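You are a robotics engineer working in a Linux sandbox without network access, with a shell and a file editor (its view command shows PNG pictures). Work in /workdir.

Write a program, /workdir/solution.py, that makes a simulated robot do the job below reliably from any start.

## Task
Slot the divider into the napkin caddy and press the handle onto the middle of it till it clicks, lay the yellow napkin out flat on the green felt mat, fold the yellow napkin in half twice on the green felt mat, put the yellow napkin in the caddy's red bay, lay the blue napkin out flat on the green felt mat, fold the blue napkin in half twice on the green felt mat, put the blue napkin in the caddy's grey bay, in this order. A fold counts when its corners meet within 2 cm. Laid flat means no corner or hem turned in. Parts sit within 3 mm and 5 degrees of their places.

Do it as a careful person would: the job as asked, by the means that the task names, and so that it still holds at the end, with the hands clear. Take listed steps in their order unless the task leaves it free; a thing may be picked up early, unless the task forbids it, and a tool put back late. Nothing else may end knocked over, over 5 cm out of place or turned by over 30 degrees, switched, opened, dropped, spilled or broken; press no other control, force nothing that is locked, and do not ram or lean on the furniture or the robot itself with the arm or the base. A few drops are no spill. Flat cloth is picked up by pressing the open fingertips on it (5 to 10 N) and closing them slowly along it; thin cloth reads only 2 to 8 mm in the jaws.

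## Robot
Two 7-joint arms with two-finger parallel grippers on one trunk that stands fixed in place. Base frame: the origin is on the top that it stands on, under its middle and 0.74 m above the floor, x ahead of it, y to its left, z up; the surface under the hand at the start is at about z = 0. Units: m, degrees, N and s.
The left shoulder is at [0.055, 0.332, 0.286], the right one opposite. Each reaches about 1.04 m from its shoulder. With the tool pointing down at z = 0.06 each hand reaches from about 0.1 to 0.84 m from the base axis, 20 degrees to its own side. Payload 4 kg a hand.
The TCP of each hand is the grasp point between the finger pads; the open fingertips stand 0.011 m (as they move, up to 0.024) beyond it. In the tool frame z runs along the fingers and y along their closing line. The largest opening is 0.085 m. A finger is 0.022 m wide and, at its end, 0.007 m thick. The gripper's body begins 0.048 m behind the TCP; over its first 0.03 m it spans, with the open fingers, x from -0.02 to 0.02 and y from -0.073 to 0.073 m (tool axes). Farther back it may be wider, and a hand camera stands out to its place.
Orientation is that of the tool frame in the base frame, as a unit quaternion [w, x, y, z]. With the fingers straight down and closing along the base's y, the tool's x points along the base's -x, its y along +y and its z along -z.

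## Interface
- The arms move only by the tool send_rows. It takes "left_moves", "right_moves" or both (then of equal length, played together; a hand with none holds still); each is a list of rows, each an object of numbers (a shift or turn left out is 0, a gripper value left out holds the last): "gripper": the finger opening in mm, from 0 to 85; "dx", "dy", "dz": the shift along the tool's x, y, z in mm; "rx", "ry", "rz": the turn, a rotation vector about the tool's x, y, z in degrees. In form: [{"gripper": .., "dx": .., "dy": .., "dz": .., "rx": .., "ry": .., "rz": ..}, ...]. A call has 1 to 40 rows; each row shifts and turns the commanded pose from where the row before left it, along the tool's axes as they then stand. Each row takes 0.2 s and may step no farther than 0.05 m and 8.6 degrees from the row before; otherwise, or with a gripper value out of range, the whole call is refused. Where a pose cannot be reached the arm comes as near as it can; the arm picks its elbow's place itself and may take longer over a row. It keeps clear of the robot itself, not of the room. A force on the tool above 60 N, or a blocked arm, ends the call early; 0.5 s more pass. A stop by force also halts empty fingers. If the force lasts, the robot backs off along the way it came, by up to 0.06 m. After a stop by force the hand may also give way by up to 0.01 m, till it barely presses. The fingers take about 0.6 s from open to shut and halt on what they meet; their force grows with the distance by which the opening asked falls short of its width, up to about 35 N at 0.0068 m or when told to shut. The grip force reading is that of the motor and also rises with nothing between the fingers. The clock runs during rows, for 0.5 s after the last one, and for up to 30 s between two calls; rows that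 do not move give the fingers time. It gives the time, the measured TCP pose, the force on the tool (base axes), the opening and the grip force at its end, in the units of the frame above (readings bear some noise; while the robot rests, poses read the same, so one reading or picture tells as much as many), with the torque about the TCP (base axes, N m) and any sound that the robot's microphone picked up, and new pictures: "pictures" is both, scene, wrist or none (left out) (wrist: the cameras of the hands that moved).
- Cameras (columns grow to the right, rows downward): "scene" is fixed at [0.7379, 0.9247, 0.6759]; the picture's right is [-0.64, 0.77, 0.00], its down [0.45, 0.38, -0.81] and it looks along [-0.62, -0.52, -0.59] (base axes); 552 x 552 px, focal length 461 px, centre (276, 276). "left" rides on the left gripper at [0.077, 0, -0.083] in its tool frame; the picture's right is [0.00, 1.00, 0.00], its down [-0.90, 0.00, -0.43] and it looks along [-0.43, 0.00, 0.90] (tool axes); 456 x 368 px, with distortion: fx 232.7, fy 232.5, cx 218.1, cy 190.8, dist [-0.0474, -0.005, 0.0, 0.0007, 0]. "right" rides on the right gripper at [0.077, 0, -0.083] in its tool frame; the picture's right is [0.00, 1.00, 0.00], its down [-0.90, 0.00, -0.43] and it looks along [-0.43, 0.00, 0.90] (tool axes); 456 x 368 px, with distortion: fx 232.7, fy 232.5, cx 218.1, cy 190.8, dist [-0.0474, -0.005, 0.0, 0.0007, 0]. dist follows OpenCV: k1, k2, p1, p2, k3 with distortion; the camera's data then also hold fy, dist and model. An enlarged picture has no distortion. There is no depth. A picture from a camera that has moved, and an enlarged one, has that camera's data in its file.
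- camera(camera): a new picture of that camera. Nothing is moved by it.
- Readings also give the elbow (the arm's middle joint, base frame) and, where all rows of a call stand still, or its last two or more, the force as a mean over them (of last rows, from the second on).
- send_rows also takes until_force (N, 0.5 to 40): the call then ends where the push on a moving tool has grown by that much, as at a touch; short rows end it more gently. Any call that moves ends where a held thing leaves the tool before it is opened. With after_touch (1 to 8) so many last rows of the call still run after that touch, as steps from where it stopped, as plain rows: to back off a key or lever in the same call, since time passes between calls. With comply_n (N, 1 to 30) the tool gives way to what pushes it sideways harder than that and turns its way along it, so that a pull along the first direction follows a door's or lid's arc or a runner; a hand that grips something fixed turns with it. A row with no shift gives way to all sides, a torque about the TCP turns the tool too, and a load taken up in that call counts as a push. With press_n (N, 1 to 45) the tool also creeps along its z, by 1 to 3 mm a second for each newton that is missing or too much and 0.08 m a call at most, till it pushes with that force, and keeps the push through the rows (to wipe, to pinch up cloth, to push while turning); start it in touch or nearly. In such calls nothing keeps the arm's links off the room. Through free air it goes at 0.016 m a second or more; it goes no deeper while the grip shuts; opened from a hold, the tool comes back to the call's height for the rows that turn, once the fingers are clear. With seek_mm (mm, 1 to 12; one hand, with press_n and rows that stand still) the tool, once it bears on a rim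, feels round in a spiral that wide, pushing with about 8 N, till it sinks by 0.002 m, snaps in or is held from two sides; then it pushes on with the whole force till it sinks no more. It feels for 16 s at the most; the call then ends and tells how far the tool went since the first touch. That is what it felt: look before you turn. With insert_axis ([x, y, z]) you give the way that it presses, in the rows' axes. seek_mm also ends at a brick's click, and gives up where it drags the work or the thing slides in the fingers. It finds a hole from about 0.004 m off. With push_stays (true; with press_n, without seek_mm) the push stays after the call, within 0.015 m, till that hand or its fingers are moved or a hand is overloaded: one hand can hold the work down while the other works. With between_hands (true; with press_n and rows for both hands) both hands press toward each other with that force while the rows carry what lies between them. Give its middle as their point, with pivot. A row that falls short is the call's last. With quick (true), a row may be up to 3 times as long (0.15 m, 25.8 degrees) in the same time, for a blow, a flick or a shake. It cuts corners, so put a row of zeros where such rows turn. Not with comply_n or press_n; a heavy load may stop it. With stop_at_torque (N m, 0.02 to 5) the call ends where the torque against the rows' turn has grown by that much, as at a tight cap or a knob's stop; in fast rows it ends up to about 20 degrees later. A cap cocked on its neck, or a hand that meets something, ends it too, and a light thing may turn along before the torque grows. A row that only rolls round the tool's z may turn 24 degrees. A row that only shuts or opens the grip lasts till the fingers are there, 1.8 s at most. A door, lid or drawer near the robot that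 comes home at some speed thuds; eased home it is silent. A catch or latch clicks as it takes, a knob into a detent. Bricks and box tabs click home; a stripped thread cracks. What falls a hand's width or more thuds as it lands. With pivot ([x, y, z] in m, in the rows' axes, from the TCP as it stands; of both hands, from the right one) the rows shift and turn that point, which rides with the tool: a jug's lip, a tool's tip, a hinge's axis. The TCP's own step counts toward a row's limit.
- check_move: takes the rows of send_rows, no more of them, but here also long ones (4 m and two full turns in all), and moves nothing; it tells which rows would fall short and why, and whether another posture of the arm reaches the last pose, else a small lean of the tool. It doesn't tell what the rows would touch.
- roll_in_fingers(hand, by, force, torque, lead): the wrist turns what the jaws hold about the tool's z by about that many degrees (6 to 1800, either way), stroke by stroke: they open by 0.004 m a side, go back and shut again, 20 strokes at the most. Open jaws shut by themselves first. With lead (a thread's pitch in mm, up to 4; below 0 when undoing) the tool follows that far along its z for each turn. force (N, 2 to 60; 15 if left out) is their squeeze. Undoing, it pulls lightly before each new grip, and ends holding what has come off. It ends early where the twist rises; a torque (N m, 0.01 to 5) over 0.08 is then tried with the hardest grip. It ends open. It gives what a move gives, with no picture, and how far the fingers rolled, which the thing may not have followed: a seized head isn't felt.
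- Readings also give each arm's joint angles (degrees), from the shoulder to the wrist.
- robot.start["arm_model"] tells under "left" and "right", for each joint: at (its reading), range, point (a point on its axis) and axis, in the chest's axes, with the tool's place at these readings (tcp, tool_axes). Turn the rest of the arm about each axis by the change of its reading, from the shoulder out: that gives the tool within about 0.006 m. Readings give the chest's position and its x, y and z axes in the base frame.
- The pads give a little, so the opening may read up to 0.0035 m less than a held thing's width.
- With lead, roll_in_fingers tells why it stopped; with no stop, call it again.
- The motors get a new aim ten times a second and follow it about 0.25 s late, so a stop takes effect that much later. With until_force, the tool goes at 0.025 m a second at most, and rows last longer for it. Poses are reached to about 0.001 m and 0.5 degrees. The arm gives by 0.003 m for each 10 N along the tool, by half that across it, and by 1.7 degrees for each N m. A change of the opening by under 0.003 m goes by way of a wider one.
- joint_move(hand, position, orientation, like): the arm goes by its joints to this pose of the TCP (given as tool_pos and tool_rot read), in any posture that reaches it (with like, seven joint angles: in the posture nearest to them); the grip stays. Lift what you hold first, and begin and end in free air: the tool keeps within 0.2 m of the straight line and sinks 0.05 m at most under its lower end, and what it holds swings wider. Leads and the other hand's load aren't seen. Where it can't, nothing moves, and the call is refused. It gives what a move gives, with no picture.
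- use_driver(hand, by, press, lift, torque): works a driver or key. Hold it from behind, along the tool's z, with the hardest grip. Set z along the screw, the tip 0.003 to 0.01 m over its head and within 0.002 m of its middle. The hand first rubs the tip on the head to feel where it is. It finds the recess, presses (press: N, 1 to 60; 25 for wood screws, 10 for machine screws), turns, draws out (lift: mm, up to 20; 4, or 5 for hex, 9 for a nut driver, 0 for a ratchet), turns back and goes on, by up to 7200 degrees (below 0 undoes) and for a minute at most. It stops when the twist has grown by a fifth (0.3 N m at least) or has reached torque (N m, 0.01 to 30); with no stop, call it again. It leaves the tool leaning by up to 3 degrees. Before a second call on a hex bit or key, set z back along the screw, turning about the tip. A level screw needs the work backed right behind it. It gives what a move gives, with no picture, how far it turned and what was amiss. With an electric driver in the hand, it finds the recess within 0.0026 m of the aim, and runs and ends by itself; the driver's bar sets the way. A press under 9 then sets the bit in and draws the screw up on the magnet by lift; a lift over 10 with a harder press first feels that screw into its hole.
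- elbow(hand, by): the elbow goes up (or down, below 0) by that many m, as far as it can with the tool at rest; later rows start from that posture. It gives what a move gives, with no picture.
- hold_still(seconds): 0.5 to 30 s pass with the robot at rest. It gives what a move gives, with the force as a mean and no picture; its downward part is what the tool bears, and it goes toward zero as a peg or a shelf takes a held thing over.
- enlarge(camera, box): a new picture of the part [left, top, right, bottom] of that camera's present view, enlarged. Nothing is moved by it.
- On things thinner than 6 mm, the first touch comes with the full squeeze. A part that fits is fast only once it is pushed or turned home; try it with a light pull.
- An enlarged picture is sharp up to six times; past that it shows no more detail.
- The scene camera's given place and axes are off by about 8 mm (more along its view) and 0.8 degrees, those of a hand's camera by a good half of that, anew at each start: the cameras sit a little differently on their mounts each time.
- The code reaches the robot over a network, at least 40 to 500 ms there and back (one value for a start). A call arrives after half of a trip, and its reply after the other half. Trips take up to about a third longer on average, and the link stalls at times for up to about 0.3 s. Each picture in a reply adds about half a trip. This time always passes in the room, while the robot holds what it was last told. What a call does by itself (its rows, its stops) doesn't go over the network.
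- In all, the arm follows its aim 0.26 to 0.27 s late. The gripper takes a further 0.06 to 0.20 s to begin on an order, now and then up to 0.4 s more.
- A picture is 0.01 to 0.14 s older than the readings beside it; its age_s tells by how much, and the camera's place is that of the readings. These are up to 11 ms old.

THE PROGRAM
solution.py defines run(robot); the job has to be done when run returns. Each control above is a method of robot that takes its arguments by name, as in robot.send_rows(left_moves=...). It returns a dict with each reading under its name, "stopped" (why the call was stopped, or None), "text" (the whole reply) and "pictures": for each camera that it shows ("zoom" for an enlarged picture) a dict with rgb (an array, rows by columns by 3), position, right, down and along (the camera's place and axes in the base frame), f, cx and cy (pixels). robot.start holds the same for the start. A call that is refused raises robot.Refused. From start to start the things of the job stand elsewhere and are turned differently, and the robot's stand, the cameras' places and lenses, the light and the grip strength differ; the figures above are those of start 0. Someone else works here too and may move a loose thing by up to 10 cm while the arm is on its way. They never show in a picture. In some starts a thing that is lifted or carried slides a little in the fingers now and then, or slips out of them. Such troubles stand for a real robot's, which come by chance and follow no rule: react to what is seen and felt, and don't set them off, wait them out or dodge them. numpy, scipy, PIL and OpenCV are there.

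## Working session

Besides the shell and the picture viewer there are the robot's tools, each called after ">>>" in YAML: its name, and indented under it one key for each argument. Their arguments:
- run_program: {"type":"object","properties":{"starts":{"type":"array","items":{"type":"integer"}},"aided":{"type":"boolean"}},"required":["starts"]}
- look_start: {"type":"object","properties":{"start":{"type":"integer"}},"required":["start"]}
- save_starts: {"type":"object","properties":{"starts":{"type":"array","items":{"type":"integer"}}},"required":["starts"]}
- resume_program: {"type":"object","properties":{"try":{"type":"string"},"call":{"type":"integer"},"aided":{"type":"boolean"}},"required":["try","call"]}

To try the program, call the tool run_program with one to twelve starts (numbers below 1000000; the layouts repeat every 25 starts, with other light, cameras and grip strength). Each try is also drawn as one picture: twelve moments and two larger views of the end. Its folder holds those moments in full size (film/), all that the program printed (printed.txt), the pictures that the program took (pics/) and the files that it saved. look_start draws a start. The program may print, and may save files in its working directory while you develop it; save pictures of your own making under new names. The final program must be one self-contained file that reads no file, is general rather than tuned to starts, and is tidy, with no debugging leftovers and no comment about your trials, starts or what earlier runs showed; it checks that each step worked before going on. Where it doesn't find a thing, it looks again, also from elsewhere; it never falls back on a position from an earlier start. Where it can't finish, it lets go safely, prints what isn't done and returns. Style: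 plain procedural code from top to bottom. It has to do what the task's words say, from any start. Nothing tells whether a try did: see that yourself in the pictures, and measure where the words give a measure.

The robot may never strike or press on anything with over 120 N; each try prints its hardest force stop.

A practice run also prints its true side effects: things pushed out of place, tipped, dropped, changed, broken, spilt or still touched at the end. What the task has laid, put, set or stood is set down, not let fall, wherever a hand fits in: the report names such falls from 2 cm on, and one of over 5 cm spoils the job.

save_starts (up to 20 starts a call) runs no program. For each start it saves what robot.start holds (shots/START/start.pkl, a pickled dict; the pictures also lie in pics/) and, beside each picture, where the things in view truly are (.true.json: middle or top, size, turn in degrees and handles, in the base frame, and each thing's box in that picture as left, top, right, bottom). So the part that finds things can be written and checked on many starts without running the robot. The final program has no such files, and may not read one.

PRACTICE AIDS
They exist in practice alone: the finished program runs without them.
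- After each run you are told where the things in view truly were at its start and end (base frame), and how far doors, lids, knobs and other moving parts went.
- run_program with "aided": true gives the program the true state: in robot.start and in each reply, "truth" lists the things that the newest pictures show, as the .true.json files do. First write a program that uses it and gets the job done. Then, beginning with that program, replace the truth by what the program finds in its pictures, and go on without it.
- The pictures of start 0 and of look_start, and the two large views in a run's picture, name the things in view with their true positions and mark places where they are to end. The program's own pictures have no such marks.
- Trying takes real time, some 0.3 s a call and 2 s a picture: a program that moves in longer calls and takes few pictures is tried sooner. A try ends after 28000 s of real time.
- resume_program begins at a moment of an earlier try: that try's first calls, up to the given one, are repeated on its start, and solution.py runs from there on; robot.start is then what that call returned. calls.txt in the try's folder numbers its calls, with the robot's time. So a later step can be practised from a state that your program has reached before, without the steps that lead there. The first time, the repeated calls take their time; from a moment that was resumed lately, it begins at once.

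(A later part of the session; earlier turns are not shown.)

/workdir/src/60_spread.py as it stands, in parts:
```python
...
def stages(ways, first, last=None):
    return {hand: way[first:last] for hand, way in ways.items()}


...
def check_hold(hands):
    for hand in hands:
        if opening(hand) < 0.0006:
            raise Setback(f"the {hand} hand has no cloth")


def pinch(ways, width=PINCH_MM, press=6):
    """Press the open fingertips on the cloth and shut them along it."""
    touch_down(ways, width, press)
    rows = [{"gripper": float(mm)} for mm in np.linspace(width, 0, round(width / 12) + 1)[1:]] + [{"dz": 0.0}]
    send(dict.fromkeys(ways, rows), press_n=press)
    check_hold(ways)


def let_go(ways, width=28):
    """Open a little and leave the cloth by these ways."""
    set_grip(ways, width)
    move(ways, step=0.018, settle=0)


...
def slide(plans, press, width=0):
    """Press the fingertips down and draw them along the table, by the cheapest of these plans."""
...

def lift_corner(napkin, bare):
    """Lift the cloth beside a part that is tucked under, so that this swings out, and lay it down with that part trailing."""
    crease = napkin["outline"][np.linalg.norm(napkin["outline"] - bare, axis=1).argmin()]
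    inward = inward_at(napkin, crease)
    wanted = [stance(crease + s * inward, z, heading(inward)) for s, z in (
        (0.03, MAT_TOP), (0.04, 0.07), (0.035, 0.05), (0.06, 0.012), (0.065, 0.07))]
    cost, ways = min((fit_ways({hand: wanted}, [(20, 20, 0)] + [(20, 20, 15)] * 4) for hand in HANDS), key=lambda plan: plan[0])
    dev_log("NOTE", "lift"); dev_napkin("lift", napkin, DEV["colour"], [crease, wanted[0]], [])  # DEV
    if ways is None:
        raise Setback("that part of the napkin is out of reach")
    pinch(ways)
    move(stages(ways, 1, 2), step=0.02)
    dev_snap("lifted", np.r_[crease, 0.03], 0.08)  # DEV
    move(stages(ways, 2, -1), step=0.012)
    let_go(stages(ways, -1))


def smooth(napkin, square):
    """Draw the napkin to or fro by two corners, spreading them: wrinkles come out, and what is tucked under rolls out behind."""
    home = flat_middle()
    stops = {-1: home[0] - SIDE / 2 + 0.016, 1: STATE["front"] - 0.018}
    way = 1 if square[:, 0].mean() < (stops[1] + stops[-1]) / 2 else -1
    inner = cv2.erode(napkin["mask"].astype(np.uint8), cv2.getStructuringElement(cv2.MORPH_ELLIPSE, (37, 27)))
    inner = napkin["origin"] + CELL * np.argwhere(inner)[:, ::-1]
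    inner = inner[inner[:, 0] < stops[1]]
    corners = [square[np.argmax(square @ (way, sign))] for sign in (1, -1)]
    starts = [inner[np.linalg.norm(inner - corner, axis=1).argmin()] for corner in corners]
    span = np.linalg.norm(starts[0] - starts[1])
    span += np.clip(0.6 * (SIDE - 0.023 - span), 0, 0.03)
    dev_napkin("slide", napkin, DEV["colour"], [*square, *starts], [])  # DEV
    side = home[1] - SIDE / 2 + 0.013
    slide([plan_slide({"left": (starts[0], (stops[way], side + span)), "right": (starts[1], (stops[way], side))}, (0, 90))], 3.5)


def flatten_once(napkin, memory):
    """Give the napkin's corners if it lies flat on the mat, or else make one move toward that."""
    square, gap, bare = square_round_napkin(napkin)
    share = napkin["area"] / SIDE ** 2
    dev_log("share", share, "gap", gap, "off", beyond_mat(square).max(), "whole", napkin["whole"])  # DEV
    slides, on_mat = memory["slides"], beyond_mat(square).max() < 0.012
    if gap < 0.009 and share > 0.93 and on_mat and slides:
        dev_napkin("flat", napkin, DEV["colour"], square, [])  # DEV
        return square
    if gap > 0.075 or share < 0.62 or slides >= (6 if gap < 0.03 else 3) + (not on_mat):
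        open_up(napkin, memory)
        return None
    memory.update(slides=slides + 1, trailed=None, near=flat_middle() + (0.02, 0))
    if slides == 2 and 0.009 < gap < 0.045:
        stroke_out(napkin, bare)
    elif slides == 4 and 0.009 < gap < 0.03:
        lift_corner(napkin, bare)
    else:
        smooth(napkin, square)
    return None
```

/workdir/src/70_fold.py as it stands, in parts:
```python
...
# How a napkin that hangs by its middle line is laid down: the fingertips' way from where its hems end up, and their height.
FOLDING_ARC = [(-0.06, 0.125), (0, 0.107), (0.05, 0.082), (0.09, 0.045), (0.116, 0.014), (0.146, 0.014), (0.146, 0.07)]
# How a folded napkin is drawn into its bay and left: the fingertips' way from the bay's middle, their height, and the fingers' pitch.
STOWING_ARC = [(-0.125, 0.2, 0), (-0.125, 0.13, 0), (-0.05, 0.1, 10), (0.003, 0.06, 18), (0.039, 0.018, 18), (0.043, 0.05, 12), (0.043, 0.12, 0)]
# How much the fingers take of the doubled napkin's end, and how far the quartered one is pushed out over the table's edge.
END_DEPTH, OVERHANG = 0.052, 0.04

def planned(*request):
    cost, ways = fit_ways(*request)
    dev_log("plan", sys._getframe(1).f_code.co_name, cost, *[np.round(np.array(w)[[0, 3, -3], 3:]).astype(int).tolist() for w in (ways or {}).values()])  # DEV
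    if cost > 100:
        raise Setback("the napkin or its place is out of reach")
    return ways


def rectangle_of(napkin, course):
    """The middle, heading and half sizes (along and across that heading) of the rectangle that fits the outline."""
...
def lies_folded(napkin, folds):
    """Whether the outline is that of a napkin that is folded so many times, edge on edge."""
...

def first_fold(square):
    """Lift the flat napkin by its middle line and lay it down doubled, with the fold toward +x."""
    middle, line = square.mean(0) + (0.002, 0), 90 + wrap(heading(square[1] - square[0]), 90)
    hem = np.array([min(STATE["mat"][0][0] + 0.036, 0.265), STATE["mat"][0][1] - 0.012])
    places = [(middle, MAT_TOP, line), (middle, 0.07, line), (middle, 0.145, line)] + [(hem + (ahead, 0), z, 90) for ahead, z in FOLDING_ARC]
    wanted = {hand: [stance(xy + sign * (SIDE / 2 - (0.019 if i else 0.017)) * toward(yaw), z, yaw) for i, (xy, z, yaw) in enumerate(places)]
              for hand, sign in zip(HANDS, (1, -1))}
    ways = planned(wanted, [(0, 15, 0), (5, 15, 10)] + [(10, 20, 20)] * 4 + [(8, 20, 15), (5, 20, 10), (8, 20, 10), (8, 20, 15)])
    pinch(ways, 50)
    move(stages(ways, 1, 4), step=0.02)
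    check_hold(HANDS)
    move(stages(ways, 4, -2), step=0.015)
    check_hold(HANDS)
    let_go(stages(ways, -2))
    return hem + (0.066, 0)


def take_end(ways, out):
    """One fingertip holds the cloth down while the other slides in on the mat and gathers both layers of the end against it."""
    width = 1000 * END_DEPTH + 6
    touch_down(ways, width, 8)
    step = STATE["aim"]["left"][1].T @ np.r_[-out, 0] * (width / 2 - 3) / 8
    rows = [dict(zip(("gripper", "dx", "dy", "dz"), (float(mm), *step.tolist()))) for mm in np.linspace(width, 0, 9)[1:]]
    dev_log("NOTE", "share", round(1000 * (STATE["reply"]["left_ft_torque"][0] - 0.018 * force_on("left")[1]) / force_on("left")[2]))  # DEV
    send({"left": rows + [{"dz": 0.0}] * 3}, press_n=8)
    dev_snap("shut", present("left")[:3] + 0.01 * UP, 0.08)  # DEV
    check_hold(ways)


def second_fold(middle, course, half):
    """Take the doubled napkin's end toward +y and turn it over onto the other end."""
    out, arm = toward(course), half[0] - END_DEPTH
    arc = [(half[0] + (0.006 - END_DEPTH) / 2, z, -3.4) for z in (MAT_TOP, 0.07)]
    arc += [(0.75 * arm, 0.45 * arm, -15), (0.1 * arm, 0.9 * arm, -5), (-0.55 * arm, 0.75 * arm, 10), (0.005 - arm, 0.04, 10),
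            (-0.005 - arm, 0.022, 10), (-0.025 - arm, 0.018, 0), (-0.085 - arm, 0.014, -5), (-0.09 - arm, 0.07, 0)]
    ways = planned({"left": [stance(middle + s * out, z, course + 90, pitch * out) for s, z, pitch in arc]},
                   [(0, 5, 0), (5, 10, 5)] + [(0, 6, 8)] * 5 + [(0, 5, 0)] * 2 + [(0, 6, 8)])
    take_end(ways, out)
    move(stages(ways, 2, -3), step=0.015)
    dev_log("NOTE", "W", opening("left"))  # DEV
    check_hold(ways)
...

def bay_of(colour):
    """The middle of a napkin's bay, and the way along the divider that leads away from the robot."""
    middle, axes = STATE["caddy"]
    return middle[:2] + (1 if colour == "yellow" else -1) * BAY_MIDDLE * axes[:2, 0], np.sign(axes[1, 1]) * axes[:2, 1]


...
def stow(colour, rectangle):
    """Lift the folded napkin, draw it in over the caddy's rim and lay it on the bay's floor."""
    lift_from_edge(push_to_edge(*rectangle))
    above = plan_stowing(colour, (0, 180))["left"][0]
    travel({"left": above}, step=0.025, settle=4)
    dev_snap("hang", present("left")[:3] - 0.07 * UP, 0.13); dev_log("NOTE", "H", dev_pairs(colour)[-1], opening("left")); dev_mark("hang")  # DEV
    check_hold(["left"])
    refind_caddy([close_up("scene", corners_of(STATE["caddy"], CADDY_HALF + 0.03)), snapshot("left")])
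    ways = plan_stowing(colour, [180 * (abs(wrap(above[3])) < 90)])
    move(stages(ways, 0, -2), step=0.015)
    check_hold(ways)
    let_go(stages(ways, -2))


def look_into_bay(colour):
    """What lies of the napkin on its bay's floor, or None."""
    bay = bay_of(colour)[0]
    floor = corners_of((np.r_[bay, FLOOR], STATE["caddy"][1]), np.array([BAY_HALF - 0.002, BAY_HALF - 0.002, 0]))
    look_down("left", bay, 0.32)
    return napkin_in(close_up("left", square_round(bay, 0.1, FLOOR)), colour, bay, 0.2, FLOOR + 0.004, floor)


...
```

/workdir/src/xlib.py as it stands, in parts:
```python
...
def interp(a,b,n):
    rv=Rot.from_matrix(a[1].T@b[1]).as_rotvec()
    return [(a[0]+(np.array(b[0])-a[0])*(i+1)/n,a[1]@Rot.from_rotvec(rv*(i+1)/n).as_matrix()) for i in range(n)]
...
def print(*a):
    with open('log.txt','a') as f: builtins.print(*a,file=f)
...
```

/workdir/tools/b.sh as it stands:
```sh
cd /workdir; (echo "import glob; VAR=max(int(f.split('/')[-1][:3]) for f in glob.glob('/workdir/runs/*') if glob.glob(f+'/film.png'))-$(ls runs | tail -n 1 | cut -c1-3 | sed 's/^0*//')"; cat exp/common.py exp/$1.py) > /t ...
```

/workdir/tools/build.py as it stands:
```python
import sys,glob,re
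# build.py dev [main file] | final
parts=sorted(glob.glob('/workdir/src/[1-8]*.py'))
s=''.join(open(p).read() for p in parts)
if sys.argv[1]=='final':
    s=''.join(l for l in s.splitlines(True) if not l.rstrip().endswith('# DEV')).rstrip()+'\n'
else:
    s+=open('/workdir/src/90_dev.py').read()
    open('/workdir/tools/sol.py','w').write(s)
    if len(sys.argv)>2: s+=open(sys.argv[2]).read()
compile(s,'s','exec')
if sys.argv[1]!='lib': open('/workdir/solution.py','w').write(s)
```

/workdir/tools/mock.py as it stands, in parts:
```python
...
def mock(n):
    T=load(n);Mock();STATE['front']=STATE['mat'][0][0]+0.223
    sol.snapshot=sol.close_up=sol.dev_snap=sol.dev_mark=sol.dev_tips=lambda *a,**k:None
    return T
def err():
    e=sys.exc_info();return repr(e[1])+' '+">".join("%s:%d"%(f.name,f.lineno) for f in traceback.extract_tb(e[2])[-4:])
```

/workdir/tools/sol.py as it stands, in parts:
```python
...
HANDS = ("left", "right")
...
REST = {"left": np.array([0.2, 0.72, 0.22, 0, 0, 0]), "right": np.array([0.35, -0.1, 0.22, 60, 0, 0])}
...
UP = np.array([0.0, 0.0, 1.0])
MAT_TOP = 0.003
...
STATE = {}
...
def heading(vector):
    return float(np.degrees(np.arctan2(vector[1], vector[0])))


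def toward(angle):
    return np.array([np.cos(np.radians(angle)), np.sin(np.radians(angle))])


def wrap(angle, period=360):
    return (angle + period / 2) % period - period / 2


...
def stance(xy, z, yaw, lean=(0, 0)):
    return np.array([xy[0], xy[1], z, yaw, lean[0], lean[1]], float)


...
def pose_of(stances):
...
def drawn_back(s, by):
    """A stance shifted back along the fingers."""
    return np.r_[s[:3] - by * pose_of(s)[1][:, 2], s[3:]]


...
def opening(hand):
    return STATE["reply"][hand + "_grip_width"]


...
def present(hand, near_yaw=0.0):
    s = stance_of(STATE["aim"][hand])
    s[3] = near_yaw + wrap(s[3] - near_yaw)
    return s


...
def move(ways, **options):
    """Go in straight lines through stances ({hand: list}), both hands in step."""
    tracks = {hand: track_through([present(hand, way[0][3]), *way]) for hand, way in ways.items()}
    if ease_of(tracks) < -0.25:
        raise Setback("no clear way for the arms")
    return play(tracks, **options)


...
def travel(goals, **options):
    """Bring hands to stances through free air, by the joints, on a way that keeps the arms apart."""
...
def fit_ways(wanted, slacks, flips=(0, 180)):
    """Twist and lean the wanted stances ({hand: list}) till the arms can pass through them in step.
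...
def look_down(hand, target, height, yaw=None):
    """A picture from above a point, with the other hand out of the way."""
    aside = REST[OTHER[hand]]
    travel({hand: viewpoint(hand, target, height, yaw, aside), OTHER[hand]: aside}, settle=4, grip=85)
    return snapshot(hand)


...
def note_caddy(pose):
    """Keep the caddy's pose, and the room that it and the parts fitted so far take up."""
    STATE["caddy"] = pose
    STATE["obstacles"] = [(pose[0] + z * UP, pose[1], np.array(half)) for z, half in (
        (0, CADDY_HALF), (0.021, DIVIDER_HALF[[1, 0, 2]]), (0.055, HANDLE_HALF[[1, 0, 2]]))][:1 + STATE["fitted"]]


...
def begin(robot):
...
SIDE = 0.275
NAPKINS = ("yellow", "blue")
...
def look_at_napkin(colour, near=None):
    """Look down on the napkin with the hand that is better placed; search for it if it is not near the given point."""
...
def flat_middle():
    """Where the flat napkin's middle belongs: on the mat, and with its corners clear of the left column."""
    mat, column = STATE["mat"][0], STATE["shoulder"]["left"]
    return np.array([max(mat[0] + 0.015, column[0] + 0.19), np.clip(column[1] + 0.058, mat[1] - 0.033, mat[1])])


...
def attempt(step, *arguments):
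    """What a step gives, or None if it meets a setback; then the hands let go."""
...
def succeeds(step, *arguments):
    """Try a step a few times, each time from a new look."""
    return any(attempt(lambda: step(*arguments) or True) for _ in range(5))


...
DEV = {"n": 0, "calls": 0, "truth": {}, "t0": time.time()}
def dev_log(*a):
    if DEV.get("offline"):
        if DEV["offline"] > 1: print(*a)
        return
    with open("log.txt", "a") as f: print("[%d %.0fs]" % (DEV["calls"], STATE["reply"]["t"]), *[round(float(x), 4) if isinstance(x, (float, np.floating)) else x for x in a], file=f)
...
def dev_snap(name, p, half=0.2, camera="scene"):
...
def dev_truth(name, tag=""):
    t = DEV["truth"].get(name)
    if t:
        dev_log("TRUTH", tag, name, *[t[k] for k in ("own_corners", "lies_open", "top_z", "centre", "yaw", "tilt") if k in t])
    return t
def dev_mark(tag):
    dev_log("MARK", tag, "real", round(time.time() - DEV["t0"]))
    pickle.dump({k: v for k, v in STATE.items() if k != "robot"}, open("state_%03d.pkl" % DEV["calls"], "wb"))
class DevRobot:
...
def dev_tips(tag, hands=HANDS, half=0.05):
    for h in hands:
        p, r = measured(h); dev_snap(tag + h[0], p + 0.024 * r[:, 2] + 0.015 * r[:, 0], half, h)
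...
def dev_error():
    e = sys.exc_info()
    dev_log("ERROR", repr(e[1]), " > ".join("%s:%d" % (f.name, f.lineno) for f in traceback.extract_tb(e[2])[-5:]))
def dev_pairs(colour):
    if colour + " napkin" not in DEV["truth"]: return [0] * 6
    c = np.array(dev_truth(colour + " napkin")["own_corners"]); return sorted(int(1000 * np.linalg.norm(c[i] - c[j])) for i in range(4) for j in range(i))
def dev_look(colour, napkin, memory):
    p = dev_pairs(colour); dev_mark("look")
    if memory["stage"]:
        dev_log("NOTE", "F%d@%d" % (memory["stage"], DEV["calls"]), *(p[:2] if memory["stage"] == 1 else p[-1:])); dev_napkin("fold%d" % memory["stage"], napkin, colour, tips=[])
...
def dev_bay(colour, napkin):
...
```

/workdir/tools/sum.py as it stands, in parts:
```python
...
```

```bash
cd /workdir && cat /tmp/m.py tools/mock.py tools/off.py; cat src/30_survey.py
```

```text
import sys;sys.path.insert(0,'/workdir/tools')
from mock import *
DEV['offline']=1;DEV['colour']='x';sol.refind_caddy=lambda v:None
sol.dev_log=lambda *a: print(a[1][:6],"%.0f"%a[2],end=' | ') if a[0]=='plan' else None
for n in range(0,25,1):
    mock(n);STATE['fitted']=2;note_caddy(STATE['caddy']);print('\n',n,end=' ')
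    try:
        c=first_fold(flat_middle()+0.136*np.array([[1,1],[-1,1],[-1,-1],[1,-1]])) if n in (0,3,5) else np.array([min(STATE['mat'][0][0]+0.1,0.33),STATE['mat'][0][1]-0.01])
        c=second_fold(c,90,(0.137,0.068))
        for col in NAPKINS:
            stow(col,(c,90,(0.07,0.068)));print("%.0f"%plan_trail("left",{"grasp":bay_of(col)[0],"inward":STATE["caddy"][1][:2,0]})[0],end=" # ");travel(REST)
    except Exception: print(err())
from off import *
import sol
class Mock:
    Refused=KeyError
    def __init__(s):
        s.r=dict(STATE['reply']);s.pose={h:STATE['aim'][h] for h in HANDS};STATE['robot']=s;STATE['reply']=s.send_rows(left_moves=[{}])
    def send_rows(s,**k):
        r=dict(s.r);r['stopped']=None
        for h in HANDS:
            p,m=s.pose[h];assert len(k.get(h+'_moves',[]))<=40
            for row in k.get(h+'_moves',[]):
                d=np.array([row.get(a,0) for a in ('dx','dy','dz')])/1e3;w=np.array([row.get(a,0) for a in ('rx','ry','rz')])
                assert k.get('quick') or (np.linalg.norm(d)<=0.05 and np.linalg.norm(w)<=8.6),row
                p=p+m@d;m=m@Rotation.from_rotvec(w,degrees=True).as_matrix()
                if 'gripper' in row: assert 0<=row['gripper']<=85;r[h+'_grip_width']=max(row['gripper']/1e3,0.0025)
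            s.pose[h]=p,m;r[h+'_tool_pos']=list(p);r[h+'_tool_rot']=list(np.roll(Rotation.from_matrix(m).as_quat(),1))
            r[h+'_contact_force']=r[h+'_mean force']=np.array([0,0,k.get('press_n',0)]);r[h+'_elbow']=solve_arm(h,p[None],m[None])[1][0]
        r['t']+=0.5+0.2*max(len(k.get(h+'_moves',[])) for h in HANDS);s.r=r;return r
def mock(n):
    T=load(n);Mock();STATE['front']=STATE['mat'][0][0]+0.223
    sol.snapshot=sol.close_up=sol.dev_snap=sol.dev_mark=sol.dev_tips=lambda *a,**k:None
    return T
def err():
    e=sys.exc_info();return repr(e[1])+' '+">".join("%s:%d"%(f.name,f.lineno) for f in traceback.extract_tb(e[2])[-4:])
import sys,pickle,glob,json,time;sys.path.insert(0,'/workdir/tools')
from sol import *
DEV['offline']=1
def load(n):
    class R: start=pickle.load(open(f'/workdir/shots/{n}/start.pkl','rb'))
    begin(R)
    T={}
    for c in ('scene','left','right'):
        for t in json.load(open(f'/workdir/shots/{n}/pics/000_{c}.true.json'))['things']: T[t['name']]=t
    STATE['mat']=(np.r_[T['green felt mat']['top'][:2],0.0015],np.eye(3))
    c=T['napkin caddy'];note_caddy((np.array(c['centre']),turn('z',c['yaw']-90)))
    STATE['aim']={h:pose_of(REST[h]) for h in HANDS}
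    return T
def views(run,pat='*'): return [pickle.load(open(f,'rb')) for f in sorted(glob.glob(f'/workdir/runs/{run}/v/{pat}.pkl'))]
def state(run,i=-1): STATE.update(pickle.load(open(sorted(glob.glob(f'/workdir/runs/{run}/state_*.pkl'))[i],'rb')))
# ---------------------------------------------------------------- finding the mat and the caddy's parts

# Half sizes. The caddy's x points to its red bay; the divider's and the handle's z point up when they are in place.
MAT_HALF = np.array([0.183, 0.173, MAT_TOP / 2])
CADDY_HALF = np.array([0.185, 0.095, 0.02])
DIVIDER_HALF = np.array([0.107, 0.0035, 0.035])
HANDLE_HALF = np.array([0.045, 0.011, 0.011])
BAY_HALF, BAY_MIDDLE, FLOOR, RIM = 0.0875, 0.0905, 0.006, 0.04
LYING = (0.02, 0.02, 0, 0, 0, 10)
MAT_LOOKOUTS = [(0.27, 0.4), (0.3, 0.2), (0.25, 0.6)]


def felt_ends(inner, outer):
    return coloured(inner, "felt") & coloured(outer, "table") & (outer.sum(-1) > 1.5 * inner.sum(-1))


def wood_ends(inner, outer):
    return coloured(inner, "wood") & (coloured(outer, "table") | coloured(outer, "felt") | coloured(outer, "red"))


def mat_edges(eye):
    return box_outline(MAT_HALF, eye, felt_ends)


def divider_edges(eye):
    return box_outline(DIVIDER_HALF, eye, wood_ends)


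def caddy_edges(eye):
    """The caddy's outline, and the lines where its walls hide or meet the bays' floors."""
    edges, inside = box_outline(CADDY_HALF, eye, wood_ends), CADDY_HALF - 0.007
    for outward in np.array([[1, 0, 0], [-1, 0, 0], [0, 1, 0], [0, -1, 0]]):
        middle, along = outward * inside, np.cross(UP, outward) * (inside - 0.012)
        middle[2] = (RIM if (eye - middle) @ outward > 0 else FLOOR) - CADDY_HALF[2]
        edges.append((middle - along, middle + along, -outward, wood_ends))
    return edges


def rough_mat(view):
    a, b, _ = MAT_HALF
    pose, score = find_shape(view, [("felt", MAT_TOP, [(0, 0, a + 0.03, b + 0.03, -1), (0, 0, a, b, 1)])], (0.2, 0.35), 0.35, 90, 0.005)
    return (pose[0] + MAT_HALF * UP, turn("z", wrap(heading(pose[1][:, 0]), 90))) if score > 0.4 else None


def rough_caddy(view):
    a, b, _ = CADDY_HALF
    rim = [(0, 0, a + 0.04, b + 0.04, -0.4), (0, 0, a + 0.02, b + 0.02, 0), (0, 0, a, b, 1), (0, 0, a - 0.009, b - 0.009, 0)]
    floor = [(0, 0, a + 0.03, b + 0.03, -0.3), (BAY_MIDDLE, 0, BAY_HALF, BAY_HALF, 0.3)]
    pose, score = find_shape(view, [("wood", RIM, rim), ("red", FLOOR, floor)], STATE["mat"][0], 0.45, cell=0.004)
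    dev_log("rough caddy", pose[0], heading(pose[1][:, 0]), score)  # DEV
    return (pose[0] + CADDY_HALF * UP, pose[1]) if score > 0.4 else None


def table_front(views):
    """The x of the table's front edge: where, ahead of the mat, its bright top gives way to the floor."""
    middle, found = STATE["mat"][0], []
    xs = middle[0] + np.arange(0.19, 0.32, 0.001)
    for view in (view for view in views if view["camera"] in HANDS):
        rgb, seen = sample(view, np.stack(np.broadcast_arrays(xs, middle[1] + np.linspace(-0.15, 0.1, 11)[:, None], 0.0), -1))
        fall = (rgb[:, :-6] - rgb[:, 6:]).sum(-1) * (seen[:, :-6] & seen[:, 6:] & coloured(rgb[:, :-6], "table"))
        found += list(xs[fall.argmax(1) + 3][fall.max(1) > 40])
    if len(found) < 10:
        raise Setback("the table's edge is not in sight")
    return np.percentile(found, 65)


def look_down(hand, target, height, yaw=None):
    """A picture from above a point, with the other hand out of the way."""
    aside = REST[OTHER[hand]]
    travel({hand: viewpoint(hand, target, height, yaw, aside), OTHER[hand]: aside}, settle=4, grip=85)
    return snapshot(hand)


def search(rough, view, places, name):
    """Find a thing roughly in a picture, or else in pictures from above other places."""
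    pose = rough(view)
    for place in places:
        if pose is None:
            pose = rough(look_down("left", place, 0.48))
    if pose is None:
        raise Setback(f"the {name} is not in sight")
    return pose


def note_caddy(pose):
    """Keep the caddy's pose, and the room that it and the parts fitted so far take up."""
    STATE["caddy"] = pose
    STATE["obstacles"] = [(pose[0] + z * UP, pose[1], np.array(half)) for z, half in (
        (0, CADDY_HALF), (0.021, DIVIDER_HALF[[1, 0, 2]]), (0.055, HANDLE_HALF[[1, 0, 2]]))][:1 + STATE["fitted"]]


def survey():
    """Find the mat, the table's edge and the caddy, and calibrate the cameras on their edges."""
    travel(REST, grip=85)
    STATE["mount"] = dict.fromkeys(CAMERAS, np.zeros(6))
    scene = snapshot("scene")
    STATE["mat"] = from_afar = search(rough_mat, scene, MAT_LOOKOUTS, "green mat")
    middle = from_afar[0][:2]
    views = [scene] + [look_down(hand, middle + offset, height, yaw) for hand, offset, height, yaw in (
        ("right", (0, 0), 0.42, 150), ("right", (0, 0), 0.36, 70), ("right", (0.06, -0.06), 0.3, -20),
        ("left", (0.1, 0.08), 0.28, -45), ("left", (0, 0), 0.46, -90))]
    STATE["mat"] = search(rough_mat, views[-1], MAT_LOOKOUTS, "green mat")
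    sights = [scene["axes"] @ unit(pose[0] - scene["pos"]) for pose in (STATE["mat"], from_afar)]
    STATE["mount"]["scene"] = np.r_[0, 0, 0, np.cross(*sights)]
    lookouts = middle + np.array([[0, 0.3], [-0.15, 0.3], [0.1, -0.2]])
    views.append(look_down("left", search(rough_caddy, scene, lookouts, "caddy")[0], 0.36, -90))
    caddy = search(rough_caddy, views[-1], lookouts, "caddy")
    views += [look_down("left", *look) for look in ((middle + (0.05, 0.1), 0.42, 10), (caddy[0], 0.3, 90), (middle + (0.03, 0.1), 0.42, 170))]
    (mat, mat_share), (caddy, caddy_share) = fit_things(
        views, [(mat_edges, STATE["mat"], LYING), (caddy_edges, caddy, LYING)], (0.035, 0.012, 0.004), calibrate=True)
    dev_log("survey", mat[0], mat_share, caddy[0], heading(caddy[1][:, 0]), caddy_share)  # DEV
    if mat_share < 0.33 or caddy_share < 0.28:
        raise Setback("the pictures do not agree on the mat and the caddy")
    STATE["mat"] = mat
    for camera in STATE["gain"]:
        samples = [sample(view, level_grid(mat[0], 0.16, MAT_TOP, 0.005)) for view in views if view["camera"] == camera]
        STATE["gain"][camera] = FELT / np.concatenate([rgb[seen & coloured(rgb, "felt")] for rgb, seen in samples] + [[FELT]]).mean(0)
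    STATE["front"] = table_front(views)
    dev_log(STATE["gain"], "front", STATE["front"] - mat[0][0])  # DEV
    note_caddy(caddy)


def begin(robot):
    start = robot.start
    STATE.clear()
    STATE.update(robot=robot, reply=start, obstacles=[], front=np.inf, fitted=0, heard="", grip=dict.fromkeys(HANDS, 85),
                 mount=dict.fromkeys(CAMERAS, np.zeros(6)), gain=dict.fromkeys(CAMERAS, 1.0))
    STATE["shoulder"] = {hand: np.r_[start["arm_model"][hand]["point"][0][:2], 0] + start["chest position"] for hand in HANDS}
    STATE["aim"] = {hand: measured(hand) for hand in HANDS}
    STATE["lens"] = {camera: view_of(picture, camera) for camera, picture in start["pictures"].items()}
```

```bash
cd /workdir && cat > /tmp/b1.py <<'E'
import sys;sys.path.insert(0,'/workdir/tools')
from mock import *
def plan(way,dy,lean,endline=0):
    middle,line=flat_middle(),90
    ahead=way*toward(endline+90)
    hem=np.array([STATE['front']+0.035-SIDE/2*toward(endline)[0],STATE['mat'][0][1]+dy])-0.066*ahead
    start=hem-0.05*ahead
    places=[(middle,MAT_TOP,line,0),(middle,0.07,line,0),(middle,0.15,line,0),((middle+start)/2,0.16,(line+endline)/2,.5)]+[(hem+a*ahead,z,endline,1) for a,z in FOLDING_ARC]
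    wanted={hand:[stance(xy+sign*(SIDE/2-0.019)*toward(yaw),z,yaw,k*lean[hand=='right']*toward(yaw+90)) for xy,z,yaw,k in places] for hand,sign in zip(HANDS,(1,-1))}
    return fit_ways(wanted,[(0,15,0),(5,15,10)]+[(10,20,20)]*5+[(8,20,15),(5,20,10),(8,20,10),(8,20,15)])
for n in (0,3,5):
    mock(n);STATE['fitted']=2;note_caddy(STATE['caddy'])
    for way in (1,-1):
        for lean in ((0,0),(0,25)):
            c,w=plan(way,-0.095,lean)
            print(n,way,lean,round(c,1),*[np.round(np.array(x)[[0,4,6,8],3:]).astype(int).tolist() for x in (w or {}).values()])
E
python3 tools/build.py lib; time python3 /tmp/b1.py
```

```text
0 1 (0, 0) 3.8 [[90, 0, -6], [0, 0, 0], [0, 0, 0], [0, 0, 0]] [[90, 0, 0], [0, 0, 0], [0, -8, 0], [0, -8, 0]]
0 1 (0, 25) 0.9 [[90, 0, -6], [0, 0, 0], [0, 0, 0], [0, 0, 0]] [[90, 0, 0], [0, 0, 25], [0, 0, 25], [0, 0, 25]]
0 -1 (0, 0) 9.5 [[90, 0, -6], [0, 16, 0], [0, 0, 0], [0, 8, 0]] [[90, 0, 0], [0, 0, 13], [0, -8, 0], [0, 0, 0]]
0 -1 (0, 25) 2.1 [[90, 0, -6], [0, 0, 0], [0, 0, 0], [0, 0, 0]] [[90, 0, 0], [0, 0, 25], [0, 0, 25], [0, -8, 25]]
3 1 (0, 0) 8.9 [[90, 0, -6], [0, 8, 0], [0, 0, 0], [0, 0, 0]] [[90, 0, 0], [0, 0, 0], [0, -8, 0], [0, -8, 7]]
3 1 (0, 25) 0.9 [[90, 0, -6], [0, 0, 0], [0, 0, 0], [0, 0, 0]] [[90, 0, 0], [0, 0, 25], [0, 0, 25], [0, 0, 25]]
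3 -1 (0, 0) 6.3 [[90, 0, -6], [0, 0, 0], [0, 0, 0], [0, 0, 0]] [[90, 0, 0], [0, -8, 27], [0, -8, 13], [0, -8, 0]]
3 -1 (0, 25) 1.5 [[90, 0, -6], [0, 0, 0], [0, 0, 0], [0, 0, 0]] [[90, 0, 0], [0, -8, 25], [0, 0, 25], [0, 0, 25]]
5 1 (0, 0) 14.8 [[90, 0, -6], [0, 0, 0], [0, 0, 0], [0, 8, 0]] [[90, 0, 0], [0, -8, 0], [0, -8, 13], [0, -8, 7]]
5 1 (0, 25) 1.5 [[90, 0, -6], [0, 0, 0], [0, 0, 0], [0, 0, 0]] [[90, 0, 0], [0, 0, 25], [0, 0, 25], [0, -8, 25]]
5 -1 (0, 0) 10.4 [[90, 0, -6], [0, 8, 0], [0, 8, 0], [0, 0, 0]] [[90, 0, 0], [0, -8, 27], [0, -8, 13], [0, -8, 7]]
5 -1 (0, 25) 3.2 [[90, 0, -6], [0, 0, 0], [0, 0, 0], [0, 0, 0]] [[90, 0, 0], [0, -16, 25], [0, 0, 25], [0, -8, 25]]
real	0m8.324s
user	0m8.241s
sys	0m0.128s
```

```bash
cd /workdir && python3 tools/sum.py 067 | sed -E 's/\{(rect|share|W)[^}]*\} ?//g; s/@[a-z_]+>[a-z_]+>[a-z_]+//g' | cut -c1-900
```

```text
23:13:11
500 <step0 20 51s> <step1 57 145s> <step2 78 191s> |84:30%g180 T |96:24%g222 T |107:45%g118 P |120:44%g206 P |134:42%g209 P |148:40%g162 P |162:64%g137 P |175:86%g27 S |183:93%g19 S |191:95%g12 S |199:96%g8 S |207:98%g6 {F1@219 2 9} {F2@231 16} S !left hand has no cloth') a {BAY 27} {F2@252 27} |252:18%g229 T |263:36%g176 T |274:40%g146 P |288:47%g193 P |301:64%g123 Px P |314:70%g95 Px P |327:95%g16 S |335:97%g10 S |343:99%g5 {F1@355 3 10} {F2@366 70} S {H 65 0.0016} <hang 380 1066s> {BAY 51} {F2@401 88} |401:19%g239 T !TimeoutError() fold_and_st
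502 <step0 21 55s> <step1 57 151s> <step2 79 200s> |84:28%g186 T |95:47%g186 P |109:62%g103 P |123:64%g84 P |136:44%g183 T |147:51%g146 P |160:63%g157 P |173:86%g27 S |181:97%g9 S |189:97%g7 S |197:99%g4 {F1@208 5 5} {F2@220 11} S {H 95 0.0016} <hang 234 660s> {BAY 91} {F2@253 80} |253:19%g238 T |264:30%g207 T |275:27%g210 T |286:40%g186 P |300:74%g67 S |308:74%g69 S |316:81%g58 S |324:84%g33 P |336:95%g16 S |344:98%g7 {F1@356 6 10} {F2@367 11} S {H 133 0.0021} <hang 382 1092s> {BAY 140} {F2@401 197} |401:43%g131 T !TimeoutError() fold_and_st
503 <step0 21 49s> !Setback('stopped in row 12 !divider is not in sight')  !divider is not in sight')  !divider is not in sight')  !divider is not in sight') 
506 <step0 20 52s> <step1 57 150s> <step2 79 198s> |84:28%g197 T |95:35%g137 P |108:54%g152 P |121:91%g17 S |129:98%g6 {F1@141 21 31} {F2@152 210} |152:33%g187 T |163:48%g144 T |174:35%g157 P |187:47%g176 P |201:89%g19 S |209:98%g5 {F1@220 6 8} {F2@231 13} S !left hand has no cloth') a {BAY 17} {F2@253 17} |253:17%g230 T |264:27%g203 T |275:39%g174 P |288:48%g157 P |301:86%g34 S |310:93%g23 S |318:92%g22 S |328:86%g33 S |336:96%g13 {lift} |348:81%g75 P |360:94%g14 S |368:96%g14 S |376:98%g7 {F1@388 8 9} {F2@400 13} S !left hand has no cloth') a {BAY 10} {F2@421 10} !TimeoutError() fold_and_st
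507 <step0 21 47s> <step1 58 145s> <step2 83 183s> |88:29%g190 T |99:37%g142 P |112:50%g179 P |125:69%g80 P |138:94%g13 S |146:96%g13 S |154:99%g5 {F1@166 12 19} {F2@177 35} S !left hand has no cloth') a {BAY 27} {F2@199 27} S !left hand has no cloth') a {BAY 26} {F2@219 26} |219:21%g215 T !left hand has no cloth') o |228:22%g214 T |239:23%g202 T |250:37%g167 T |261:28%g202 T |275:29%g166 T |286:31%g224 P |299:58%g167 P |313:90%g27 S |321:97%g20 S |329:94%g20 S |337:98%g15 S |345:98%g15 {lift} |357:86%g58 P |371:89%g24 S |379:98%g15 S |387:96%g16 S |395:98%g14 S |403:99%g15 {lift} |415:85%g55 P |428:86%g29 S !TimeoutError() fold_and_st
509 <step0 20 44s> <step1 56 128s> <step2 78 167s> |83:25%g190 P |96:31%g169 T |108:43%g192 P |121:52%g178 Px T |133:36%g144 P |147:57%g164 P |161:88%g20 S |170:96%g9 S |179:96%g8 S |187:97%g7 {F1@199 16 26} {F2@210 138} |210:26%g199 T |221:33%g204 P |234:53%g164 P |247:58%g170 P |261:88%g32 S |269:97%g17 S |278:91%g46 S |286:98%g12 S |294:91%g51 Px P |307:94%g14 S |316:98%g6 S |324:99%g6 {F1@336 8 9} {F2@347 92} |347:22%g208 T |358:29%g206 T |369:55%g134 P !right hand has no cloth')  |381:54%g136 P |394:52%g151 P |407:50%g171 T |418:49%g128 P !TimeoutError() fold_and_st
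510 <step0 20 48s> <step1 56 137s> <step2 78 182s> |83:27%g190 T |94:34%g219 P |107:47%g183 T |118:56%g121 P !right hand has no cloth') @<lambda>>spread_b>check_ho |132:23%g220 T |145:26%g202 T |156:34%g197 T |169:39%g176 P |182:72%g124 P |195:89%g23 S |203:96%g7 {F1@215 15 21} {F2@226 126} S {H 117 0.0022} <hang 241 656s> {BAY 123} {F2@260 258} |260:38%g154 Px T |271:52%g156 P |284:85%g44 S |292:90%g43 S |300:91%g39 S |308:88%g35 S |316:91%g25 {lift} |328:87%g32 P |341:94%g22 S |349:98%g7 {F1@361 15 21} {F2@372 29} S !left hand has no cloth') a {BAY 25} {F2@394 25} S !left hand has no cloth') a {BAY 26} {F2@415 26} |415:22%g213 T !left hand has no cloth') o !TimeoutError() fold_and_st
512 <step0 20 52s> <step1 72 208s> <step2 97 258s> |103:24%g213 T |114:32%g207 P |126:69%g97 P |139:87%g25 S |148:97%g6 {F1@160 10 11} {F2@172 12} S {H 88 0.0019} <hang 187 502s> {BAY 68} {F2@207 292} |207:56%g125 P |220:42%g172 T |232:52%g159 P |246:52%g186 P !right hand has no cloth')  |257:50%g184 P |270:87%g41 S |279:97%g9 S |287:96%g9 S |296:95%g13 S |304:97%g7 {F1@316 10 14} {F2@327 28} S {H 164 0.0021} <hang 342 932s> {BAY 158} {F2@361 178} |361:22%g192 T |372:52%g114 Px P !TimeoutError() fold_and_st
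514 <step0 20 45s> !Setback('stopped in row 19 !right hand did not get hol <step1 98 213s> <step2 120 253s> |126:30%g198 T |137:31%g213 P |150:38%g176 P |163:78%g50 S |171:82%g41 S |179:83%g37 S |187:82%g40 S |196:81%g48 Px P |209:78%g56 S |218:99%g8 {F1@229 7 9} {F2@240 40} |240:26%g198 T |251:23%g215 T |262:23%g213 T |273:26%g215 T |284:40%g171 P |297:36%g164 T !Setback('stopped in row 23 |309:57%g141 P |323:56%g155 P |336:86%g31 S |345:96%g15 S |353:95%g17 S |364:89%g26 S |372:97%g13 {lift} |384:94%g15 S |392:95%g9 S |400:98%g5 {F1@412 4 7} {F2@424 27} S {H 56 0.0017} <hang 439 1057s> {BAY 84} {F2@458 268} |458:45%g160 P !TimeoutError() fold_and_st
517 <step0 21 53s> !left hand fell short of it !divider is not in sight')  !divider is not in sight')  !divider is not in sight')  !divider is not in sight') 
520 <step0 20 48s> <step1 57 142s> <step2 79 186s> |84:25%g195 T |96:29%g199 P |110:35%g179 P |123:47%g133 P |136:61%g163 P |149:88%g32 S |157:97%g19 S |165:94%g20 S |173:97%g18 S |181:98%g17 {lift} |193:84%g62 P |207:92%g18 S |216:98%g6 {F1@227 8 13} {F2@238 23} S {H 134 0.0014} <hang 252 646s> {BAY 129} {F2@271 87} |271:23%g222 T |282:32%g193 T |294:39%g183 P |307:40%g178 T |318:39%g176 P |331:34%g202 P |344:47%g149 T |355:35%g196 P |368:63%g139 P |381:89%g23 S |389:97%g13 S !TimeoutError() fold_and_st
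523 <step0 21 48s> <step1 56 131s> <step2 78 172s> |83:29%g188 T |94:39%g187 P |107:65%g113 P |121:87%g25 S |129:96%g13 S |137:97%g13 S |145:97%g7 S |153:98%g7 S |161:99%g7 {F1@173 5 8} {F2@184 26} S {H 87 0.0016} <hang 199 458s> {BAY 130} {F2@218 89} |218:21%g216 T |229:26%g209 T |240:39%g152 P |254:59%g157 P !right hand has no cloth')  |266:58%g157 P |279:81%g43 S |287:97%g9 S |296:97%g5 S |304:99%g4 {F1@316 8 12} {F2@327 36} |327:25%g210 T |338:22%g208 T |349:29%g182 T |360:42%g178 P |373:86%g36 S |381:96%g20 S |389:98%g9 S |397:98%g7 S |405:99%g4 {F1@417 4 4} {F2@428 9} S {H 113 0.002} <hang 443 1051s> {BAY 100} {F2@463 200} |463:43%g122 T !TimeoutError() fold_and_st
```

```bash
cd /workdir && cp src/70_fold.py exp/old_fold2.py && python3 - <<'E'
import re
p='/workdir/src/70_fold.py';s=open(p).read()
a=s.index('def first_fold');b=s.index('def bay_of')
new='''def first_fold(square):
    """Lift the flat napkin by its middle line and lay it down doubled, so that one end juts out over the table's edge."""
    middle, line = square.mean(0), 90 + wrap(heading(square[1] - square[0]), 90)
    hem = np.array([STATE["front"] + OVERHANG - SIDE / 2, STATE["mat"][0][1] - 0.025])
    places = [(middle, z, line, 0) for z in (MAT_TOP, 0.07, 0.15)] + [((middle + hem) / 2 + (0, 0.025), 0.155, 45, 12)]
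    places += [(hem - (0, ahead), z, 0, np.interp(ahead, (0, 0.1), (25, 0))) for ahead, z in FOLDING_ARC]
    wanted = {hand: [stance(xy + sign * (SIDE / 2 - (0.019 if i else 0.017)) * toward(yaw), z, yaw, (0, lean * (sign < 0)))
                     for i, (xy, z, yaw, lean) in enumerate(places)] for hand, sign in zip(HANDS, (1, -1))}
    ways = planned(wanted, [(0, 15, 0), (5, 15, 10)] + [(10, 20, 20)] * 5 + [(8, 20, 15), (5, 20, 10), (8, 20, 10), (8, 20, 15)])
    pinch(ways, 50)
    move(stages(ways, 1, 5), step=0.02, settle=4)
    check_hold(HANDS)
    move(stages(ways, 5, -2), step=0.015)
    check_hold(HANDS)
    let_go(stages(ways, -2))
    return hem - (0, 0.066)


def by_lower_tip(xy, z, pitch, mm):
    """The stance of a hand that is pitched toward -x and open by so many mm, with its lower fingertip at a given place."""
    lower = stance(xy, z, 90, (-pitch, 0))
    return drawn_back(lower - np.r_[pose_of(lower)[1][:, 1], 0, 0, 0] * mm / 2000, -0.013 * (mm / 85) ** 2)


def lift_from_edge(y, lift):
    """Reach under the part that juts out, so as to take all its layers as they lie, and go on through the stances of lift."""
    wanted = [by_lower_tip((STATE["front"] + x, y), z, pitch, mm) for x, z, pitch, mm in (
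        (0.055, 0.05, 40, 80), (0.05, -0.035, 50, 80), (0.008, -0.04, 55, 80), (0.008, 0.004, 55, 80), (0.008, 0.004, 55, 0))]
    ways = planned({"left": wanted + lift}, [(0, 0, 0)] * 5 + [(0, 5, 5)] * len(lift))
    travel({"left": ways["left"][0], "right": REST["right"]}, grip=80, settle=0)
    move(stages(ways, 1, 3), step=0.012)  # DEV
    dev_tips("under", ["left"], 0.07)  # DEV
    move(stages(ways, 3, 4), step=0.012)
    dev_tips("up", ["left"], 0.07)  # DEV
    move(stages(ways, 4, 5), step=0.005, grip=(80, 0), settle=3)
    dev_log("NOTE", "W", opening("left"))  # DEV
    check_hold(ways)
    move(stages(ways, 5), step=0.018, settle=4)
    check_hold(ways)


def second_fold(middle):
    """Lift the doubled napkin by its end, lay its lower half on the mat and bring the upper half back over it."""
    end = np.array([STATE["mat"][0][0] + 0.17, middle[1]])
    depth = OVERHANG - 0.008
    hang = SIDE - depth
    arc = [(-0.075, 0.06, 45), (-0.06, 0.16, 20), (-0.06, hang + 0.015, 0), (-0.06, hang, 0), (0, hang - 0.012, 5), (0.05, hang - 0.03, 12), (0.14, hang - 0.118, 25),
           (0.125, 0.1, 25), (0.075, 0.08, 30), (depth + 0.01, 0.04, 40), (depth, 0.015, 45)]
    way = [by_lower_tip(end - (back, 0), z, pitch, 0) for back, z, pitch in arc]
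    lift_from_edge(middle[1], way[:3])
    dev_snap("strip", present("left")[:3] - 0.12 * UP, 0.16)  # DEV
    way += [by_lower_tip(end - (back, 0), z, 45, 24) for back, z in ((depth, 0.015), (-0.02, 0.014), (-0.03, 0.06))]
    ways = planned({"left": way[3:]}, [(0, 5, 5)] * 7 + [(0, 0, 0)] * 4, [180 * (present("left")[3] < 0)])
    move(stages(ways, 0, 4), step=0.015)
    dev_snap("half", np.r_[end - (0.07, 0), 0.04], 0.13); dev_truth(DEV["colour"] + " napkin", "HALF %.3f %.3f" % tuple(end))  # DEV
    move(stages(ways, 4, -3), step=0.015)
    check_hold(ways)
    move(stages(ways, -3, -2), step=0.005, grip=(0, 24))
    move(stages(ways, -2), step=0.015, settle=0)
    return end - (0.066, 0)


# ---------------------------------------------------------------- stowing

def push_to_edge(middle, course, half):
    """Push the folded napkin along the table till it juts out over the front edge."""
    start, end = middle - (half[1] + 0.014) * toward(course - 90), np.array([STATE["front"] + OVERHANG - 2 * half[1], middle[1]])
    stops = ((start, 0.06, course - 90), (start, MAT_TOP, course - 90), (end, MAT_TOP, 0), (end - (0.03, 0), 0.06, 0))
    if end[0] - start[0] > 0.022:
        slide([fit_ways({"left": [stance(xy, z, yaw, -20 * toward(yaw)) for xy, z, yaw in stops]}, [(0, 5, 0)] * 4)], 5, 70)
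    dev_snap("pushed", np.r_[STATE["front"] - 0.03, middle[1], 0.0], 0.1); dev_log("NOTE", "PU", dev_pairs(DEV["colour"])[-1])  # DEV


'''
s=s[:a]+new+s[b:]
s=s.replace("(0.146, 0.014), (0.146, 0.07)]","(0.14, 0.014), (0.14, 0.07)]")
s=s.replace("# How much the fingers take of the doubled napkin's end, and how far the quartered one is pushed out over the table's edge.\nEND_DEPTH, OVERHANG = 0.052, 0.04","# How far a folded napkin has to jut out over the table's edge for a finger to get under it.\nOVERHANG = 0.035")
s=s.replace("    lift_from_edge(push_to_edge(*rectangle))\n","""    push_to_edge(*rectangle)
    lift_from_edge(rectangle[0][1], [by_lower_tip((STATE["front"] - back, rectangle[0][1]), z, pitch, 0)
                                     for back, z, pitch in ((0.015, 0.05, 40), (0.06, 0.1, 15), (0.09, 0.13, 0), (0.1, 0.19, 0))])
""")
open(p,'w').write(s)
p='/workdir/src/60_spread.py';s=open(p).read()
a=s.index('def lift_corner');b=s.index('def smooth');s=s[:a]+s[b:]
s=s.replace("""    elif slides == 4 and 0.009 < gap < 0.03:
        lift_corner(napkin, bare)
""","").replace("slides >= (6 if gap < 0.03 else 3)","slides >= (5 if gap < 0.03 else 3)")
open(p,'w').write(s)
E
cat > exp/r1.py <<'E'
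def run(robot):
    global OVERHANG
    robot=DevRobot(robot);begin(robot)
    try:
        succeeds(survey);STATE['fitted']=2;note_caddy(STATE['caddy'])
        OVERHANG=(0.03,0.04)[int(robot.start['pictures']['scene']['rgb'].sum())%2];dev_log('NOTE','OV',OVERHANG,os.getcwd())
        for colour in NAPKINS:
            DEV['colour']=colour
            memory={"stage":0,"near":None,"trailed":None,"missed":[],"tried":[],"slides":0};sq=None
            def once():
                near,memory['near']=memory['near'],None
                nap=look_at_napkin(colour,near);memory['near']=nap['middle'];dev_mark('look');return flatten_once(nap,memory)
            while sq is None:
                if STATE['reply']['t']>400: return
                sq=attempt(once)
            def seen(k,near):
                nap=look_at_napkin(colour,near);memory['stage']=k;dev_look(colour,nap,memory);lies_folded(nap,k);return nap
            nap=seen(1,first_fold(sq));dev_snap('side',np.r_[STATE['front'],nap['middle'][1],0],0.09)
            nap=seen(2,second_fold(rectangle_of(nap,0)[0]))
            stow(colour,rectangle_of(nap,90));dev_bay(colour,look_into_bay(colour))
            if STATE['reply']['t']>300: return
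    except Exception: dev_error()
E
cat > /tmp/m.py <<'E'
import sys;sys.path.insert(0,'/workdir/tools')
from mock import *
DEV['offline']=1;DEV['colour']='x';sol.refind_caddy=lambda v:None
sol.dev_log=lambda *a: print(a[1][:6],"%.0f"%a[2],end=' | ') if a[0]=='plan' else None
for n in map(int,sys.argv[1:]):
    mock(n);STATE['fitted']=2;note_caddy(STATE['caddy']);print('\n',n,end=' ')
    try:
        c=first_fold(flat_middle()+0.136*np.array([[1,1],[-1,1],[-1,-1],[1,-1]]));look_down('left',c,0.46,0)
        c=second_fold(c);look_down('left',c,0.46,0)
        for col in NAPKINS:
            stow(col,(c,90,(0.07,0.068)));travel(REST)
    except Exception: print(err())
E
python3 tools/build.py lib; python3 /tmp/m.py 0 3 5 9; bash tools/b.sh r1
```

```text
 0 first_ 4 | lift_f inf | Setback('the napkin or its place is out of reach') <module>:9>second_fold:1505>lift_from_edge:1484>planned:1429

 3 first_ 2 | lift_f inf | Setback('the napkin or its place is out of reach') <module>:9>second_fold:1505>lift_from_edge:1484>planned:1429

 5 first_ 6 | lift_f 0 | second 0 | lift_f 2 | plan_s 0 | plan_s 0 | lift_f 2 | plan_s 1 | plan_s 1 | 
 9 first_ 6 | lift_f 0 | second 0 | lift_f 2 | plan_s 0 | plan_s 0 | lift_f 2 | plan_s 1 | plan_s 1 | 23:13:55
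```

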